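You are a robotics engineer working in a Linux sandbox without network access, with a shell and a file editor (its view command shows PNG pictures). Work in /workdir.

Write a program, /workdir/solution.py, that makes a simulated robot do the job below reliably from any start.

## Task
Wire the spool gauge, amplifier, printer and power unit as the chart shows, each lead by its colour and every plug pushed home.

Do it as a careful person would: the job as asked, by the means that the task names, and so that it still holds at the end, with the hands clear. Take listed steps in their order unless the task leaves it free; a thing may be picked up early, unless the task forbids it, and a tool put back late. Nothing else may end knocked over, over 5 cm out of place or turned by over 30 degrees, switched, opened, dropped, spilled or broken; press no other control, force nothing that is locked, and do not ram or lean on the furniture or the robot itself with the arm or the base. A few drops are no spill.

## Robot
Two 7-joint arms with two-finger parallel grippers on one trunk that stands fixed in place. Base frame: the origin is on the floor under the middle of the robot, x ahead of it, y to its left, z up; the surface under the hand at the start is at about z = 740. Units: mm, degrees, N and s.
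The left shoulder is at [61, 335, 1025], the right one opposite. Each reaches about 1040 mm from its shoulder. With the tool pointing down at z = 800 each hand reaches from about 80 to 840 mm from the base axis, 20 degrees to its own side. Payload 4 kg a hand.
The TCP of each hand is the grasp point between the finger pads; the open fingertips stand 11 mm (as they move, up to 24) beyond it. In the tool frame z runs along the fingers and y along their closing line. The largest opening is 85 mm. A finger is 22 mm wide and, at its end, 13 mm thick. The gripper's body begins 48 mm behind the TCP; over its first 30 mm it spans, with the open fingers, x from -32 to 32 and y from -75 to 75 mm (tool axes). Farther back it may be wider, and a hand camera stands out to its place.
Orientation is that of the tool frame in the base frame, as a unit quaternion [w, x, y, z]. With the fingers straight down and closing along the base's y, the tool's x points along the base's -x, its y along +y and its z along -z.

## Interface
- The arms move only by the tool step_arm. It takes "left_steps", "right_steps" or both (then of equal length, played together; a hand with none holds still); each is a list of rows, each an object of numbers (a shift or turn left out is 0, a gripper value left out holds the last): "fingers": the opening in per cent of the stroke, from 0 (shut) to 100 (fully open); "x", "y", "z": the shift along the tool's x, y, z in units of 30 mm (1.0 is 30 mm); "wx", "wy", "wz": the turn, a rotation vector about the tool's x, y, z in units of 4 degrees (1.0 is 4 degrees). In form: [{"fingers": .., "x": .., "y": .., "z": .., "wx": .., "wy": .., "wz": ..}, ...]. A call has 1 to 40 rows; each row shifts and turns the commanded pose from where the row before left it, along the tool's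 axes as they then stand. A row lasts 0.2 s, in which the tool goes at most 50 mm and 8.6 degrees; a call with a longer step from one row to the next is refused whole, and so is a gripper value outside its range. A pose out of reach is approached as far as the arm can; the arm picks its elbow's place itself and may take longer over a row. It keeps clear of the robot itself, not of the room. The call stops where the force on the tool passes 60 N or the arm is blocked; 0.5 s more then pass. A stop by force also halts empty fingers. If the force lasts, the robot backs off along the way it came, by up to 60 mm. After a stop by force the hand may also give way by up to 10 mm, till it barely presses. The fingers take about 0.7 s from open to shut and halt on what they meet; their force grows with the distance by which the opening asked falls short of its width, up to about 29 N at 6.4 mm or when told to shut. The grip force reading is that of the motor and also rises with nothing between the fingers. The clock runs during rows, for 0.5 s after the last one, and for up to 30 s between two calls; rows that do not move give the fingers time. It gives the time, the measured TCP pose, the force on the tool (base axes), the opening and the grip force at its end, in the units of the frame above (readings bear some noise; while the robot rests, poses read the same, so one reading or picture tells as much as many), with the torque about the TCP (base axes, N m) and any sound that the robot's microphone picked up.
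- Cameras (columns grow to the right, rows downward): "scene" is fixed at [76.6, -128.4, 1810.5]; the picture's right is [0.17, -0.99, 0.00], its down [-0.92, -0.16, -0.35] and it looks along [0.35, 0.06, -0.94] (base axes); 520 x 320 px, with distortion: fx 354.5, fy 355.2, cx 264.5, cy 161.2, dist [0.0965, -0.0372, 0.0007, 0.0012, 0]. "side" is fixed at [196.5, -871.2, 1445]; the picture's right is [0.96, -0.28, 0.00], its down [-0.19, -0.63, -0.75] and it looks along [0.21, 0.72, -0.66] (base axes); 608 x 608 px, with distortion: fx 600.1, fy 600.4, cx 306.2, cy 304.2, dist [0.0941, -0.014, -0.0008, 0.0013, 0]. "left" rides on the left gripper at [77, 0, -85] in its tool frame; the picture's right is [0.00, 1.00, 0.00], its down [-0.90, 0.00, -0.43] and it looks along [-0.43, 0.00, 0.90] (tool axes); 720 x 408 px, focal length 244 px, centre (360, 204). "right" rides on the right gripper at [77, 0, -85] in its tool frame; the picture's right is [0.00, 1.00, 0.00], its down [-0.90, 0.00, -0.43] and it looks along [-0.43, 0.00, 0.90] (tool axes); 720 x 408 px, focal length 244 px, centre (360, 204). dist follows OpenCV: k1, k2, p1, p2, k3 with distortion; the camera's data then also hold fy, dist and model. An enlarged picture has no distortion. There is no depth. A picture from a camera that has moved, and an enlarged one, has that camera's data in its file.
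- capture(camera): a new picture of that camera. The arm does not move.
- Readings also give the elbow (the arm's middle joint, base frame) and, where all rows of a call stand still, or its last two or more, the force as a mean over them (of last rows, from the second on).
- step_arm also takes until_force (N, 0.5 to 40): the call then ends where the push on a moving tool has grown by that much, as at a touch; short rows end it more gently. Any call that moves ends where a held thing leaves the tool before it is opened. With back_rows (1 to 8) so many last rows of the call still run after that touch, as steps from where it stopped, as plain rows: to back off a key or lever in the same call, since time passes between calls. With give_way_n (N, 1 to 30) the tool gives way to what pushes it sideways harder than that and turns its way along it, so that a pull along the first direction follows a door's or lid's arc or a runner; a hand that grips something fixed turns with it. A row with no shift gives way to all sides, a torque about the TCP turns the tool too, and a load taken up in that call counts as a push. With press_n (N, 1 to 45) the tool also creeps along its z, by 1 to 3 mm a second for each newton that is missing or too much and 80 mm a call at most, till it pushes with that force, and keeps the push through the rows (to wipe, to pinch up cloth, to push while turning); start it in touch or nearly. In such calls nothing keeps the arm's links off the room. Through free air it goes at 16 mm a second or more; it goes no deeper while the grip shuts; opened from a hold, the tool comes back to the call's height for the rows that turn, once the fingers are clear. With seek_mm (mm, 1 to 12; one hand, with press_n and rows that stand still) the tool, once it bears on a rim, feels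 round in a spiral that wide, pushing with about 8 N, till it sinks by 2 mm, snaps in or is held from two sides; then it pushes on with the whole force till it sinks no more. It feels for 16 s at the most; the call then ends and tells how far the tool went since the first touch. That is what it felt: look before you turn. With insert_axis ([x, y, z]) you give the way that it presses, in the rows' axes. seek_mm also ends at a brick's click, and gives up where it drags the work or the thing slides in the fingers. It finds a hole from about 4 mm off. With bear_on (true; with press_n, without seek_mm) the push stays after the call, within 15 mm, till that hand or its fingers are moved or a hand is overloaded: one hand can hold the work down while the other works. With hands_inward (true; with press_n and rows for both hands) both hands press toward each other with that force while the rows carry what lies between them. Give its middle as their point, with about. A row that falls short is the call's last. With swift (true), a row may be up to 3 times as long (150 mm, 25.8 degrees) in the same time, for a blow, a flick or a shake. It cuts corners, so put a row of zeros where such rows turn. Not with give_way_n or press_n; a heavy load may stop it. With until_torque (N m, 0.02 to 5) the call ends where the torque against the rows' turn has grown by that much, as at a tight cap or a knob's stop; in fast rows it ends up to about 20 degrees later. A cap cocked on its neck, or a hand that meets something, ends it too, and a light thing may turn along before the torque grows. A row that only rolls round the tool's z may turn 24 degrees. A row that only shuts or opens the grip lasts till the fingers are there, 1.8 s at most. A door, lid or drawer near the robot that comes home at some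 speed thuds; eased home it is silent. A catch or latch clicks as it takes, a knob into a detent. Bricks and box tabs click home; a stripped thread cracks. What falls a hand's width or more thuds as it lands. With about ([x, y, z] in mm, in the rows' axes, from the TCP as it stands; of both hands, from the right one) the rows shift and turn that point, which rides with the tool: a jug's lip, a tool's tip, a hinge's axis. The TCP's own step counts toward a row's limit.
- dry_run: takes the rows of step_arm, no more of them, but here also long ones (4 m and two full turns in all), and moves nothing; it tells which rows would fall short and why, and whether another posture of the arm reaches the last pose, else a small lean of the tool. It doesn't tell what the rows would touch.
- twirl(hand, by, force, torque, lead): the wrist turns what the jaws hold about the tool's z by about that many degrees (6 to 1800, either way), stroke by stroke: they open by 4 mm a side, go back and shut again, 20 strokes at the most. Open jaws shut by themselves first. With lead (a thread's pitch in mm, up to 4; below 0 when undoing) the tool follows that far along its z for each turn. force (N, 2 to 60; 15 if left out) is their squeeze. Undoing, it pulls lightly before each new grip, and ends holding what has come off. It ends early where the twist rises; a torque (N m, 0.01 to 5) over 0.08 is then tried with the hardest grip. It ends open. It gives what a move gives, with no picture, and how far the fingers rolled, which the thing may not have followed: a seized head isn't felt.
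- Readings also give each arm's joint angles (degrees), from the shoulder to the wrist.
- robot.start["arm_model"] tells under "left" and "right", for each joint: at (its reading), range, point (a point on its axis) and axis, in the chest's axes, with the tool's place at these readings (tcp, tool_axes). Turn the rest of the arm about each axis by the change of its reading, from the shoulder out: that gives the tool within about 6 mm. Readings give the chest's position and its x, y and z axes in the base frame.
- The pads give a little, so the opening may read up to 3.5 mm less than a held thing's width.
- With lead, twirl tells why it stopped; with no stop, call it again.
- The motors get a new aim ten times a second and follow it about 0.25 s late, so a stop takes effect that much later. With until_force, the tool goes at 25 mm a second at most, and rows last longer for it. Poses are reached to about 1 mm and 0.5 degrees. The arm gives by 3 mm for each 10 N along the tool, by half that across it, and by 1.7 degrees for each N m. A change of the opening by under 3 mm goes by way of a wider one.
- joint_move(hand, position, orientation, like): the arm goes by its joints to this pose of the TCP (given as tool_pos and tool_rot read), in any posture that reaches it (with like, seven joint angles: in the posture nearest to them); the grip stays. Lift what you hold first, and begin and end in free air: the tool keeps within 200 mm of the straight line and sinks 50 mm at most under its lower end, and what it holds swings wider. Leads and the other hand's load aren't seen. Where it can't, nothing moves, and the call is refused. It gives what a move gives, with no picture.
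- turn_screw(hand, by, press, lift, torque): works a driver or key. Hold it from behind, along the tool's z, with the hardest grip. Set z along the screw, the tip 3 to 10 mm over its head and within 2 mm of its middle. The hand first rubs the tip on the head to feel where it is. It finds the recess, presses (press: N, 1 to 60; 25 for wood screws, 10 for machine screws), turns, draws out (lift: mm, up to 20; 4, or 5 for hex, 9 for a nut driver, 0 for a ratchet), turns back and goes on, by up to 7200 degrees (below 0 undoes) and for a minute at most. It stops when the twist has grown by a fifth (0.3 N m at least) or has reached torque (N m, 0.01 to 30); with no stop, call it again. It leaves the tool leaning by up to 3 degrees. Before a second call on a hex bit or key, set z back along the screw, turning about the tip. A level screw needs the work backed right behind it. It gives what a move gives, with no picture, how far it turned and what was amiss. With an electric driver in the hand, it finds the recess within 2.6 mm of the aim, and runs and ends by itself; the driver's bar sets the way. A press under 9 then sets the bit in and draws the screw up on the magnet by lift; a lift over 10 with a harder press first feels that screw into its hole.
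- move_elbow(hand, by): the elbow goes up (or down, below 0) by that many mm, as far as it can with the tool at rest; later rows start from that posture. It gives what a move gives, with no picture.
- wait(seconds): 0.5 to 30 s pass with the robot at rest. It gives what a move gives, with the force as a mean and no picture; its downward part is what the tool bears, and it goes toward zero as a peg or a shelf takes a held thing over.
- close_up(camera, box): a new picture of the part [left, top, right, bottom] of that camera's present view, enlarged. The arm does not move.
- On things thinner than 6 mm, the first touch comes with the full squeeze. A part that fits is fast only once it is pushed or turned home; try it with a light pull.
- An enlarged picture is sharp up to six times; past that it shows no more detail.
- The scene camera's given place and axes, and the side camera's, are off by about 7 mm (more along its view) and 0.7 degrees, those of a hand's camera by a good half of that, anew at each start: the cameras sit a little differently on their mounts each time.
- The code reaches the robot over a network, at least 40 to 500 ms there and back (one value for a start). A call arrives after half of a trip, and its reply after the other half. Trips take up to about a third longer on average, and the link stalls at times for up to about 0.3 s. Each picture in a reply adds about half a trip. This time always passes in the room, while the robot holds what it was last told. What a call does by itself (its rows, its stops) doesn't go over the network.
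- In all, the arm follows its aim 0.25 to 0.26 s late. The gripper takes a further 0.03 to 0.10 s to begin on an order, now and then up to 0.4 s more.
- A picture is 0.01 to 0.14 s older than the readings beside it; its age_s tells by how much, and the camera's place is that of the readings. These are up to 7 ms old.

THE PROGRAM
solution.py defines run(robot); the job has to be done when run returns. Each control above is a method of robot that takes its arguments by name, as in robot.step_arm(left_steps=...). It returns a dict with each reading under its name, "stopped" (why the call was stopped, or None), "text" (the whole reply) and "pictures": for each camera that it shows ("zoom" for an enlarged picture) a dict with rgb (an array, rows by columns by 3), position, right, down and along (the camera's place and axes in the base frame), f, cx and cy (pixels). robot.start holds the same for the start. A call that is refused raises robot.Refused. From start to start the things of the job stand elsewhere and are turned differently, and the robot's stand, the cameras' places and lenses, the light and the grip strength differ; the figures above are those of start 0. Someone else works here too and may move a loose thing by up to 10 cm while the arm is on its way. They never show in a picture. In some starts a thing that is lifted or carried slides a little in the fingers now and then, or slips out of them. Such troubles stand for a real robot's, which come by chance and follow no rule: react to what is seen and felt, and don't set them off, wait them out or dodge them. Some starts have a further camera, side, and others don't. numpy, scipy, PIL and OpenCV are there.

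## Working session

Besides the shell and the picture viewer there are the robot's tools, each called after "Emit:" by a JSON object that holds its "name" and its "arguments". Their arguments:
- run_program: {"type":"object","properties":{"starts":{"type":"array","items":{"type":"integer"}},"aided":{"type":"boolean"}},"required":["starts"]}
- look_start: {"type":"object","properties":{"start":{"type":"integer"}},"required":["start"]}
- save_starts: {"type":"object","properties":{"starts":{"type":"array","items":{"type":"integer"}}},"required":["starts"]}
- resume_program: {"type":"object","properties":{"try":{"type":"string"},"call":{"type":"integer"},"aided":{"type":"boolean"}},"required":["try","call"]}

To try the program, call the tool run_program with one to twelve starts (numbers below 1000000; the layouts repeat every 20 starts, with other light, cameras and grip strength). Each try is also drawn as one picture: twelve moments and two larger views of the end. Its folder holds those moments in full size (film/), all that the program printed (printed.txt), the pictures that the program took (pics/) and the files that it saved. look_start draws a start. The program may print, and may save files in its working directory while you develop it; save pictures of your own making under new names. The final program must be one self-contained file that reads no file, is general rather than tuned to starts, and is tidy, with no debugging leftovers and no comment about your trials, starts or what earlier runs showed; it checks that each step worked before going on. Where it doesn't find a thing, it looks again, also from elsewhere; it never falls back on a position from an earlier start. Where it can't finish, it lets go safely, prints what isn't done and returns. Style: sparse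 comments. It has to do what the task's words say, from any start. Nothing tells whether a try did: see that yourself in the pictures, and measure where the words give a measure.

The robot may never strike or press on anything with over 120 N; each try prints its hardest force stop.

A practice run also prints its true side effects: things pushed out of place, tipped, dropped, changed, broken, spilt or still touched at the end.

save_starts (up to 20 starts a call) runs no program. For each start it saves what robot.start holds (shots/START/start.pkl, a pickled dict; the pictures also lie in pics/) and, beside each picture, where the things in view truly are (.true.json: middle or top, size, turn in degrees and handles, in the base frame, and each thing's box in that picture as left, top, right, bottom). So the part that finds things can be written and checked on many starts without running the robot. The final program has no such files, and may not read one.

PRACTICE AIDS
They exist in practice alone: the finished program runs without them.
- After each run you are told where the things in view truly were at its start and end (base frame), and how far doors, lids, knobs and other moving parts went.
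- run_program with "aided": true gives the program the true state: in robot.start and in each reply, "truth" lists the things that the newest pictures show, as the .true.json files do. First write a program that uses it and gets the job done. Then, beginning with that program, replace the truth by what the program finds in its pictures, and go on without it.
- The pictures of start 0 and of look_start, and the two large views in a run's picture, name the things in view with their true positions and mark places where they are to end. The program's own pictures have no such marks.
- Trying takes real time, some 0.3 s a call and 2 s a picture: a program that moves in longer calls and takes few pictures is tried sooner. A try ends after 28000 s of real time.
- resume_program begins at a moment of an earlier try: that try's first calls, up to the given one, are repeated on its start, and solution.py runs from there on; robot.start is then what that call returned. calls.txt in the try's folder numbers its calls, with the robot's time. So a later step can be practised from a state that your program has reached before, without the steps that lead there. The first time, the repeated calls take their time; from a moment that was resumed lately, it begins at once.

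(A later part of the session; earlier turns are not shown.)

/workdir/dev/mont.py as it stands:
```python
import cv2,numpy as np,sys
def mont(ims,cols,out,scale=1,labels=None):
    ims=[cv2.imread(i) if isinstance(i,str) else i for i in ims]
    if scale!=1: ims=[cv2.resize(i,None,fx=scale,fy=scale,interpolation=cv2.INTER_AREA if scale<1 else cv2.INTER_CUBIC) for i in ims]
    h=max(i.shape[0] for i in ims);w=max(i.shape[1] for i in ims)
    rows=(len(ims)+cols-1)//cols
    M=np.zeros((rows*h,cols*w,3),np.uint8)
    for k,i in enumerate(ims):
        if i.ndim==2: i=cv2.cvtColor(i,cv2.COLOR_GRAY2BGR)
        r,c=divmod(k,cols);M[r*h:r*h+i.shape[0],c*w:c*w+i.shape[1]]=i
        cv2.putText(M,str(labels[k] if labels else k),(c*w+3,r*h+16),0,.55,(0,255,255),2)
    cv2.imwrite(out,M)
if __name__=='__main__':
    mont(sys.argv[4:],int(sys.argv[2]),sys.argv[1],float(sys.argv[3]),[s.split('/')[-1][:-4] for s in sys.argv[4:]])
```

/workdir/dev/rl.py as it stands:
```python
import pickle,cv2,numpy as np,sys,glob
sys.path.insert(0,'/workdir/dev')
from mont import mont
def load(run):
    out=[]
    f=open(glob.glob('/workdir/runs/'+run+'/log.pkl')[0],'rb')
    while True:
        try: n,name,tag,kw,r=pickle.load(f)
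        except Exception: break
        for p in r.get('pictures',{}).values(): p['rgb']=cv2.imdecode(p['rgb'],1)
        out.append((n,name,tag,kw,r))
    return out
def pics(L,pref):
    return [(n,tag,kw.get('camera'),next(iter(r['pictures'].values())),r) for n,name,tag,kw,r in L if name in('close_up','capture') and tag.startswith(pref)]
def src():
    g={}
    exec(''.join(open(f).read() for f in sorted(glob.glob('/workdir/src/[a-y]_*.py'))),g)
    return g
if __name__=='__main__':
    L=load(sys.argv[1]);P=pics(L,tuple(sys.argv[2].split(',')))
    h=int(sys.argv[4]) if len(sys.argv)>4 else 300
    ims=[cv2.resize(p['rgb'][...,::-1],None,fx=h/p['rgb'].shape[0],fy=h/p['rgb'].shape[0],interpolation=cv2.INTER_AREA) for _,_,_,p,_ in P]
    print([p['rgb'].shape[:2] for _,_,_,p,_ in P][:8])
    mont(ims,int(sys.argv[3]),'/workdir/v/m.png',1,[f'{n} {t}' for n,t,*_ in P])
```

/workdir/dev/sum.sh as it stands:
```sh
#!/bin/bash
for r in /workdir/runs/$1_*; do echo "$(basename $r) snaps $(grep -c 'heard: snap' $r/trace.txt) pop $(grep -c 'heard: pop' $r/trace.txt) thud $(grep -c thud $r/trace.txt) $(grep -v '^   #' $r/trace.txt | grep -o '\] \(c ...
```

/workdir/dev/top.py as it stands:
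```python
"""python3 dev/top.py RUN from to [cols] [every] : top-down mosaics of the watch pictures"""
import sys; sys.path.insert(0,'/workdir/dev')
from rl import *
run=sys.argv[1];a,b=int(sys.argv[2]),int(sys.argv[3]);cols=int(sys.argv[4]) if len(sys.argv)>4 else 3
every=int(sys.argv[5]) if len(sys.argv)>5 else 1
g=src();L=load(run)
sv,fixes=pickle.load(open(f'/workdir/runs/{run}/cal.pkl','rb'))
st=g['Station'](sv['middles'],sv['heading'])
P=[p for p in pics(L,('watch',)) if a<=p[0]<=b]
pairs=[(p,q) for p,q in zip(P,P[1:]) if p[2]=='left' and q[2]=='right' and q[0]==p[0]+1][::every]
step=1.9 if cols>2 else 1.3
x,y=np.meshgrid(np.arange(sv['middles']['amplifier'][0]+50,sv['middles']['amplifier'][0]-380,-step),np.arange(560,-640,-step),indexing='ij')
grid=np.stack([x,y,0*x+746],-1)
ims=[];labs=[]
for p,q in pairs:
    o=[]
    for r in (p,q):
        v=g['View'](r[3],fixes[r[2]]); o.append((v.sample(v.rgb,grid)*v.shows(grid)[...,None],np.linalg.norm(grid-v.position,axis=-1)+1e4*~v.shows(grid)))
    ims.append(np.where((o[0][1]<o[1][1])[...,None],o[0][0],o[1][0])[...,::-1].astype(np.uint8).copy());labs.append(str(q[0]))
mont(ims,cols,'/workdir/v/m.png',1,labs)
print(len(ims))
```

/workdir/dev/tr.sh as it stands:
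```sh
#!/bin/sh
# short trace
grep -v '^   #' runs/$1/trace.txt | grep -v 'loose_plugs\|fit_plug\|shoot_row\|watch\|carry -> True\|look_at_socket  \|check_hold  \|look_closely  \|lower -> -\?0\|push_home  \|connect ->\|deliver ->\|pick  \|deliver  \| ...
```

View /workdir/start0/pics/000_side.png

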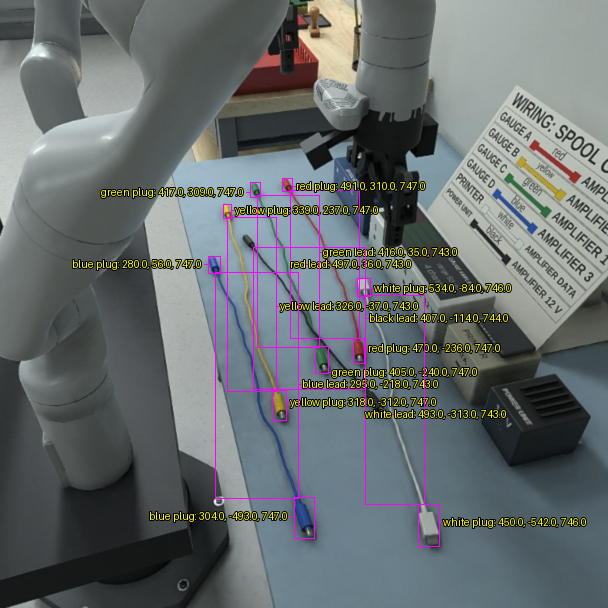

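```bash
cd /workdir && dev/sum.sh 010; dev/tr.sh 010_start40 | head -90; python3 dev/top.py 010_start40 0 330 3 1
```

```text
010_start40 snaps 12 pop 4 thud 1 check_hold=18 connect=34 draw_out=11 fetch_lost_end=1 inspect_all=4 push_home=18 rake=4 reseat=1 set_aside=4 tow=15  846 1722.8
010_start41 snaps 12 pop 0 thud 0 check_hold=12 connect=13 draw_out=10 inspect_all=1 push_home=12 rake=1 tow=2  429 731.8
010_start42 snaps 12 pop 0 thud 0 check_hold=12 connect=12 draw_out=6 inspect_all=1 push_home=12  365 718.6
010_start43 snaps 13 pop 1 thud 0 check_hold=13 connect=17 draw_out=11 inspect_all=3 push_home=13 rake=3 tow=5  556 980.6
010_start44 snaps 12 pop 0 thud 0 check_hold=12 connect=13 draw_out=6 inspect_all=1 push_home=12 set_aside=1 tow=1  379 761.7
010_start45 snaps 12 pop 0 thud 0 check_hold=12 connect=17 draw_out=7 fetch_lost_end=1 inspect_all=1 push_home=12 rake=1 set_aside=1 tow=6  448 819.7
010_start46 snaps 12 pop 0 thud 0 check_hold=12 connect=13 draw_out=6 inspect_all=1 push_home=12 tow=1  379 689.2
010_start47 snaps 12 pop 0 thud 0 check_hold=12 connect=12 draw_out=10 inspect_all=1 push_home=12 rake=1 tow=1  424 731.4
010_start51 snaps 12 pop 0 thud 1 check_hold=12 connect=14 draw_out=8 inspect_all=1 push_home=12 rake=1 tow=2  412 735.1
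010_start53 snaps 13 pop 1 thud 0 check_hold=13 connect=12 draw_out=8 inspect_all=2 push_home=13 reseat=1  437 753.0
010_start54 snaps 12 pop 0 thud 0 check_hold=12 connect=25 draw_out=10 inspect_all=1 push_home=12 tow=9  596 1111.8
010_start56 snaps 12 pop 0 thud 0 check_hold=12 connect=12 draw_out=7 inspect_all=1 push_home=12 rake=1 set_aside=1 tow=1  390 730.9
. [3 32s] find_units 
.. feel_table -> 740.2
.. calibrate -> (<[[589.2, -105.1, 780.6], [588.8, 174.9, 780.6], [590.5, -334.3, 780.6], [591.2, -453.4, 780.6]] h0.12 None> {l
. [40 89s] draw_out <white [ 451.4 -540.4 746.3] h-100 s1.05>
.. look_closely -> (<white [ 450.3 -542.7 746. ] h-100 p1.2 s0.88> )
.. finger_lift -> 0.0
.. pick -> <r hold [-2.9 0. 20.4] lt8.3>
.. [46 104s] put_down <r hold [-2.9 0. 20.4] lt8.3> [ 450.4 -645.4 740.3] -70.0 55.0
.. put_down -> True
. draw_out -> True
. [54 116s] draw_out <red [490.9 311.7 747.8] h90 s1.05>
.. look_closely -> (<red [489.7 310. 748.3] h92 p1.4 s1.05> )
.. finger_lift -> 0.0
... lower -> -1.0
.. pick -> <l hold [-3.9 0. 18.3] lt7.9>
.. [60 130s] put_down <l hold [-3.9 0. 18.3] lt7.9> [493.1 414.7 740.3] 70.0 55.0
.. put_down -> True
. draw_out -> True
. [68 143s] draw_out <green [417.1 311.5 747.8] h90 s1.05>
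.. look_closely -> (<green [415.9 309.8 748. ] h89 p1.6 s1.02> )
.. finger_lift -> 0.0
.. pick -> <l hold [-4.6 0. 19.1] lt8.0>
.. [74 157s] put_down <l hold [-4.6 0. 19.1] lt8.0> [418.1 414.5 740.3] 70.0 55.0
... lower -> 1.3
.. put_down -> True
. draw_out -> True
. [81 168s] connect <white [ 511.9 -184.5 746.3] h75 s1.01> (amplifier DATA)
.. look_closely -> (<white [ 511.8 -191.1 746.1] h74 p0.2 s0.80> )
.. finger_lift -> 0.0
.. pick -> <r hold [-3.9 0. 21.5] lt7.9>
... check_hold -> <r hold [-3.9 0. 21.5] lt7.9>
... look_at_socket -> <white [ 576.3 -176.2 780.5] h0 p-1.5 s0.81>
. [99 203s] draw_out <black [ 457.2 -342.4 746.9] h-80 s0.89>
.. look_closely -> (<black [ 457.6 -342.3 746.3] h-78 p0.2 s0.94> )
.. finger_lift -> 4.0
.. pick -> <r hold [-2.9 0. 24.5] lt8.0>
.. [105 216s] put_down <r hold [-2.9 0. 24.5] lt8.0> [ 455.4 -645.4 740.3] -70.0 55.0
.. put_down -> True
. draw_out -> True
. [112 229s] draw_out <green [414.6 301.5 747.8] h90 s1.05>
.. look_closely -> (<green [413.7 300.5 747.9] h91 p1.4 s1.04> )
.. finger_lift -> 0.0
... lower -> 1.1
.. pick -> <l hold [-4.1 0. 20.2] lt8.0>
.. [118 242s] put_down <l hold [-4.1 0. 20.2] lt8.0> [413.1 414.5 740.3] 70.0 55.0
.. put_down -> True
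. draw_out -> True
. [126 254s] draw_out <black [ 433.9 -533.2 746.9] h-90 s1.03>
.. look_closely -> (<black [ 432.9 -535.4 746.2] h-90 p-0.1 s0.79> )
.. finger_lift -> 4.0
... lower -> 3.3
.. pick -> None
. draw_out -> False
. [137 274s] draw_out <black [ 433.9 -536.5 746.9] h-90 s1.04>
.. [137 274s] shift_lead <black [ 433.9 -536.5 746.9] h-90 s1.04>
... [137 274s] tow black array(74, 3)
.... may_back_up -> True
... tow -> True
. draw_out -> False
. [148 297s] connect <red [ 481.8 -129.9 747.8] h-90 s1.04> (amplifier 2)
.. look_closely -> (<red [ 482.1 -132.9 748. ] h-89 p0.8 s1.07> )
.. finger_lift -> 0.0
.. pick -> <r hold [-4.9 0. 19.2] lt8.2>
... check_hold -> <r hold [-4.9 0. 19.2] lt8.2>
... look_at_socket -> <red [575.9 -31.5 780.6] h1 p-0.2 s1.23>
. [166 338s] draw_out <black [ 405. -476. 746.9] h-85 s1.02>
.. look_closely -> (<black [ 403.8 -475.8 746.5] h-88 p-0.1 s0.88> )
.. finger_lift -> 4.0
... lower -> 4.4
.. pick -> None
. draw_out -> False
. [177 358s] draw_out <black [ 403.8 -476.3 746.9] h-90 s1.00>
.. [177 358s] shift_lead <black [ 403.8 -476.3 746.9] h-90 s1.00>
... [177 358s] tow black array(74, 3)
.... may_back_up -> True
.... lower -> 1.0
... tow -> True
. draw_out -> False
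. [188 380s] draw_out <yellow [338.5 236.8 747.8] h85 s1.03>
.. look_closely -> (<yellow [337.6 237.4 747.8] h88 p1.4 s1.04> )
.. finger_lift -> 0.0
.. pick -> <l hold [-3.3 0. 19.5] lt8.0>
.. [194 392s] put_down <l hold [-3.3 0. 19.5] lt8.0> [338.1 414.3 740.3] 70.0 55.0
.. put_down -> True
. draw_out -> True
. [203 407s] connect <yellow [ 316.8 -124.5 747.8] h-90 s1.01> (amplifier 4)
.. look_closely -> (<yellow [ 317. -131.3 748. ] h-90 p1.4 s1.06> )
.. finger_lift -> 4.0
.. pick -> <l hold [-2.8 0. 22.1] lt8.4>
... check_hold -> <l hold [-0.7 0. 20.1] lt8.8>
22
```

View /workdir/v/m.png

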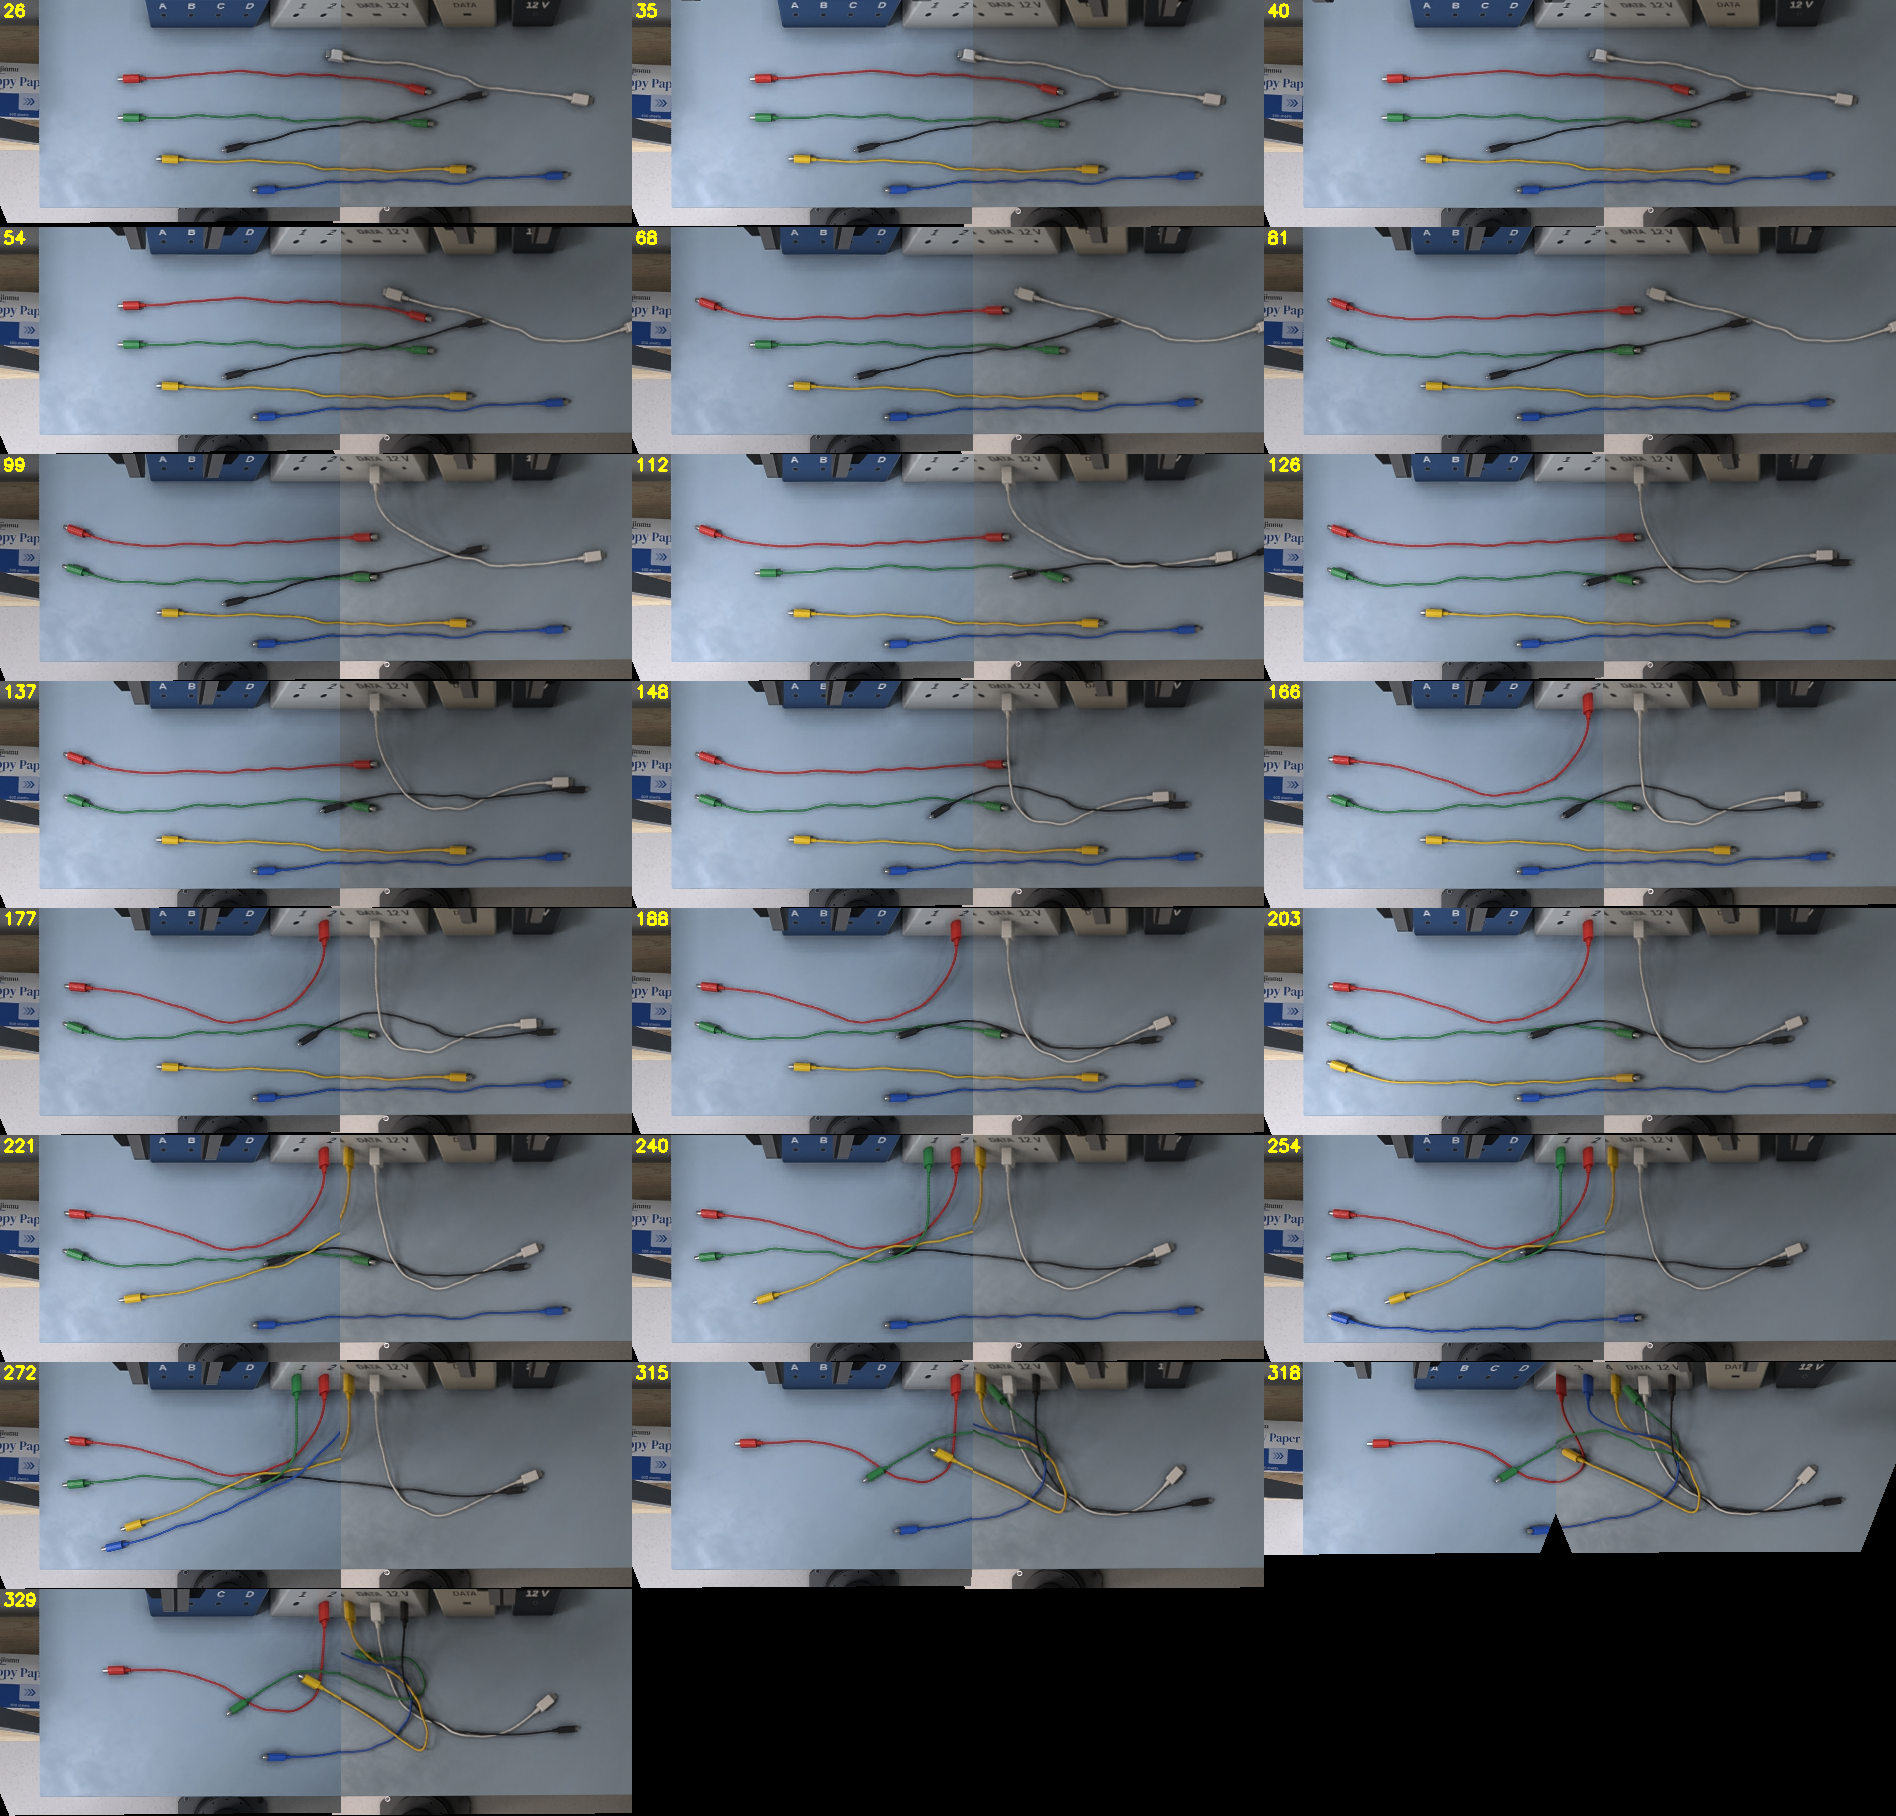

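```bash
cd /workdir && cat dev/picks.py; python3 dev/picks.py 009 010 | cut -c1-170 | head -50; cat dev/dry.py; cat dev/rl.py
```

```text
import sys,re,glob
out=[]
for pat in sys.argv[1:]:
  for f in sorted(glob.glob(f'/workdir/runs/{pat}_*/trace.txt')):
    T=open(f).read().split('\n');run=f.split('/')[-2]
    for i,l in enumerate(T):
        m=re.search(r'\[(\d+) \d+s\] pick +(\w+) <(\w+) .*> ([\d.]+)',l)
        if m: j=i;a=m
        if 'pick -> None' in l:
            ev=[]
            for x in T[j+1:i]:
                k=re.search(r'lower -> (\S+)',x)
                if k: ev.append('low'+k[1])
                k=re.search(r' w([\d.]+) ',x)
                if k and (not ev or 'w'+k[1] not in ev): ev.append('w'+k[1])
            print(run,int(a[1])-1,a[3],'lift',a[4],*ev,file=sys.stderr);out.append(f'{run}:{int(a[1])-1}')
print(*out)
009_start12:70 009_start21:139 009_start21:185 009_start23:163 009_start24:95 009_start34:160 010_start40:128 010_start40:168 010_start40:435 010_start40:481 010_start40:
"""offline check of the planner on a logged state"""
import sys; sys.path.insert(0,'/workdir/dev')
from rl import *
g=src();np.set_printoptions(precision=0,suppress=True)
for a in sys.argv[1:]:
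    run,n=a.split(':')
    L=load(run);sv,fixes=pickle.load(open(f'/workdir/runs/{run}/cal.pkl','rb'))
    st=g['Station'](sv['middles'],sv['heading'])
    P=[p for p in pics(L,('watch',)) if p[0]>=int(n)-1][:2]
    mk=lambda:[g['Map'](g['View'](p[3],fixes[p[2]]),st,(-400,-700),(0,700),1.25) for p in P]
    st.outline=g['table_outline'](mk())
    class R: start=L[0][4]
    W=g['Wiring'](R);W.station=st
    W.wiring={c:[('amplifier',i),o] for c,i,o in [('red','2',('gauge','A')),('yellow','4',('gauge','B')),('green','1',('gauge','C')),('blue','3',('gauge','D')),('white','DATA',('printer','DATA')),('black','12 V',('power unit','12 V'))]}
    W.survey=g['Survey'](mk());W.ends={c:W.loose_plugs(c) for c in W.wiring}
    for c in W.wiring:
        p=W.survey.trace_back(c,st.world([0,0,0]))
        print(c,{k[1]:(p.middle[:2],p.heading) for k,p in W.ends[c].items()},[(int(r),f.func.__name__) for r,f in W.steps_for(c)],len(p),p[:1],W.sides_for(*[p.middle for p in W.ends[c].values()]))
import pickle,cv2,numpy as np,sys,glob
sys.path.insert(0,'/workdir/dev')
from mont import mont
def load(run):
    out=[]
    f=open(glob.glob('/workdir/runs/'+run+'/log.pkl')[0],'rb')
    while True:
        try: n,name,tag,kw,r=pickle.load(f)
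        except Exception: break
        for p in r.get('pictures',{}).values(): p['rgb']=cv2.imdecode(p['rgb'],1)
        out.append((n,name,tag,kw,r))
    return out
def pics(L,pref):
    return [(n,tag,kw.get('camera'),next(iter(r['pictures'].values())),r) for n,name,tag,kw,r in L if name in('close_up','capture') and tag.startswith(pref)]
def src():
    g={}
    exec(''.join(open(f).read() for f in sorted(glob.glob('/workdir/src/[a-y]_*.py'))),g)
    return g
if __name__=='__main__':
    L=load(sys.argv[1]);P=pics(L,tuple(sys.argv[2].split(',')))
    h=int(sys.argv[4]) if len(sys.argv)>4 else 300
    ims=[cv2.resize(p['rgb'][...,::-1],None,fx=h/p['rgb'].shape[0],fy=h/p['rgb'].shape[0],interpolation=cv2.INTER_AREA) for _,_,_,p,_ in P]
    print([p['rgb'].shape[:2] for _,_,_,p,_ in P][:8])
    mont(ims,int(sys.argv[3]),'/workdir/v/m.png',1,[f'{n} {t}' for n,t,*_ in P])009_start12 70 red lift 0.0 w24.8 low7.9
009_start21 139 green lift 4.0 w24.7 low3.4
009_start21 185 green lift 4.0 w24.8 low6.8
009_start23 163 green lift 4.0 w24.8 low3.0
009_start24 95 red lift 4.0 w24.3 low5.9
009_start34 160 black lift 4.0 w22.6 low-0.4 w2.0 w22.7
010_start40 128 black lift 4.0 w22.3 low3.3
010_start40 168 black lift 4.0 w23.1 low4.4
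010_start40 435 white lift 4.0 w26.7 low3.2 w21.4
010_start40 481 white lift 0.0 w26.6 low8.0
010_start40 521 white lift 4.0 w27.0 low6.9
010_start40 771 white lift 0.0 w26.9 low12.1
010_start45 310 green lift 4.0 w24.4 low0.9 w16.4 w24.5
010_start51 80 red lift 0.0 w24.1 low5.6
010_start54 240 green lift 4.0 w23.9 low0.1 w16.9 w24.8
010_start54 355 yellow lift 4.0 w24.8 low1.4 w16.0 w23.9
010_start54 377 yellow lift 4.0 w24.1 low0.7 w16.0 w25.0
010_start54 414 yellow lift 4.0 w24.1 low2.7
010_start54 442 blue lift 4.0 w24.1 low1.1 w16.1 w24.8
```

```bash
cd /workdir && dev/tr.sh 010_start45 | grep -n 'connect\|draw_out <\|tow\|rake\|fetch\|pick -> None\|finger_lift -> None\|set_aside' | cut -c1-120; python3 dev/top.py 010_start45 100 450 4 1
```

```text
4:. [41 89s] draw_out <green [460.3 364.6 747.6] h100 s1.04>
11:. [55 112s] draw_out <red [585.1 359.8 747.6] h85 s0.84>
15:.. [61 124s] set_aside <l hold [-4.6 0. 19.2] lt7.8> <red [587.3 360.6 747.9] h80 p-0.4 s0.99> [495.3 416.4 765.9] -1
19:. [69 140s] connect <green [ 551.4 -108.6 747.6] h-75 s1.03> (amplifier 1)
21:... [69 140s] tow green array(22, 3) 400
23:... tow -> True
24:. [80 160s] connect <red [ 495.2 -130.6 747.6] h-95 s1.03> (amplifier 2)
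30:. [98 192s] draw_out <black [ 551.1 -357.9 746.7] h-80 s0.74>
32:... [98 192s] tow black array(22, 3) 400
34:... tow -> True
36:. [109 214s] draw_out <black [ 496.1 -322.1 746.7] h-80 s0.87>
43:. [123 239s] connect <black [ 452.7 -174.4 746.7] h100 s0.87> (amplifier 12 V)
45:.. finger_lift -> None
47:... [126 245s] tow black array(74, 3)
50:... tow -> True
51:. [136 259s] connect <green [ 485.9 -306.1 747.6] h-65 s0.94> (amplifier 1)
57:. [154 290s] draw_out <white [ 389.3 -489.9 746.1] h-90 s1.05>
64:. [168 315s] connect <black [483.5 41.1 746.7] h-160 s0.66> (amplifier 12 V)
70:. [188 359s] connect <white [ 356.9 -176.1 746.1] h90 s1.05> (amplifier DATA)
76:. [206 393s] draw_out <yellow [291.5 285.9 747.6] h90 s1.01>
84:. [222 420s] connect <yellow [ 325.2 -130.6 747.6] h-80 s1.04> (amplifier 4)
90:. [240 450s] draw_out <blue [310.2 101.4 747.6] h125 s1.05>
97:. [254 477s] connect <blue [ 340.2 -124.8 747.6] h-90 s1.05> (amplifier 3)
103:. [272 515s] connect <blue [298.3 350.4 747.6] h100 s0.99> (gauge D)
109:. [290 548s] connect <white [ 378.8 -555.6 746.1] h-95 s1.05> (printer DATA)
115:. [308 581s] connect <green [451.5 244.4 747.6] h85 s1.04> (gauge C)
118:.. pick -> None
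119:. [320 605s] connect <green [451.5 246.4 747.6] h85 s1.03> (gauge C)
121:... [320 605s] tow green array(8, 3)
122:... tow -> False
123:. [329 616s] fetch_lost_end green
124:.. [329 616s] tow green array(70, 3)
127:.. tow -> True
128:. [340 638s] connect <green [465.3 172.6 747.6] h45 s1.04> (gauge C)
134:. [358 666s] connect <yellow [332.8 265.9 747.6] h105 s1.02> (gauge B)
140:. [377 700s] connect <red [490.3 364.6 747.6] h70 s1.05> (gauge A)
146:. [395 730s] connect <black [ 539.4 -287.1 746.7] h-105 s0.65> (power unit 12 V)
148:... [395 730s] tow black array(22, 3) 400
149:... tow -> False
150:... [395 730s] rake array(30, 3)
152:... rake -> True
153:. [406 748s] connect <black [ 486.4 -287.4 746.7] h-120 s0.84> (power unit 12 V)
22
```

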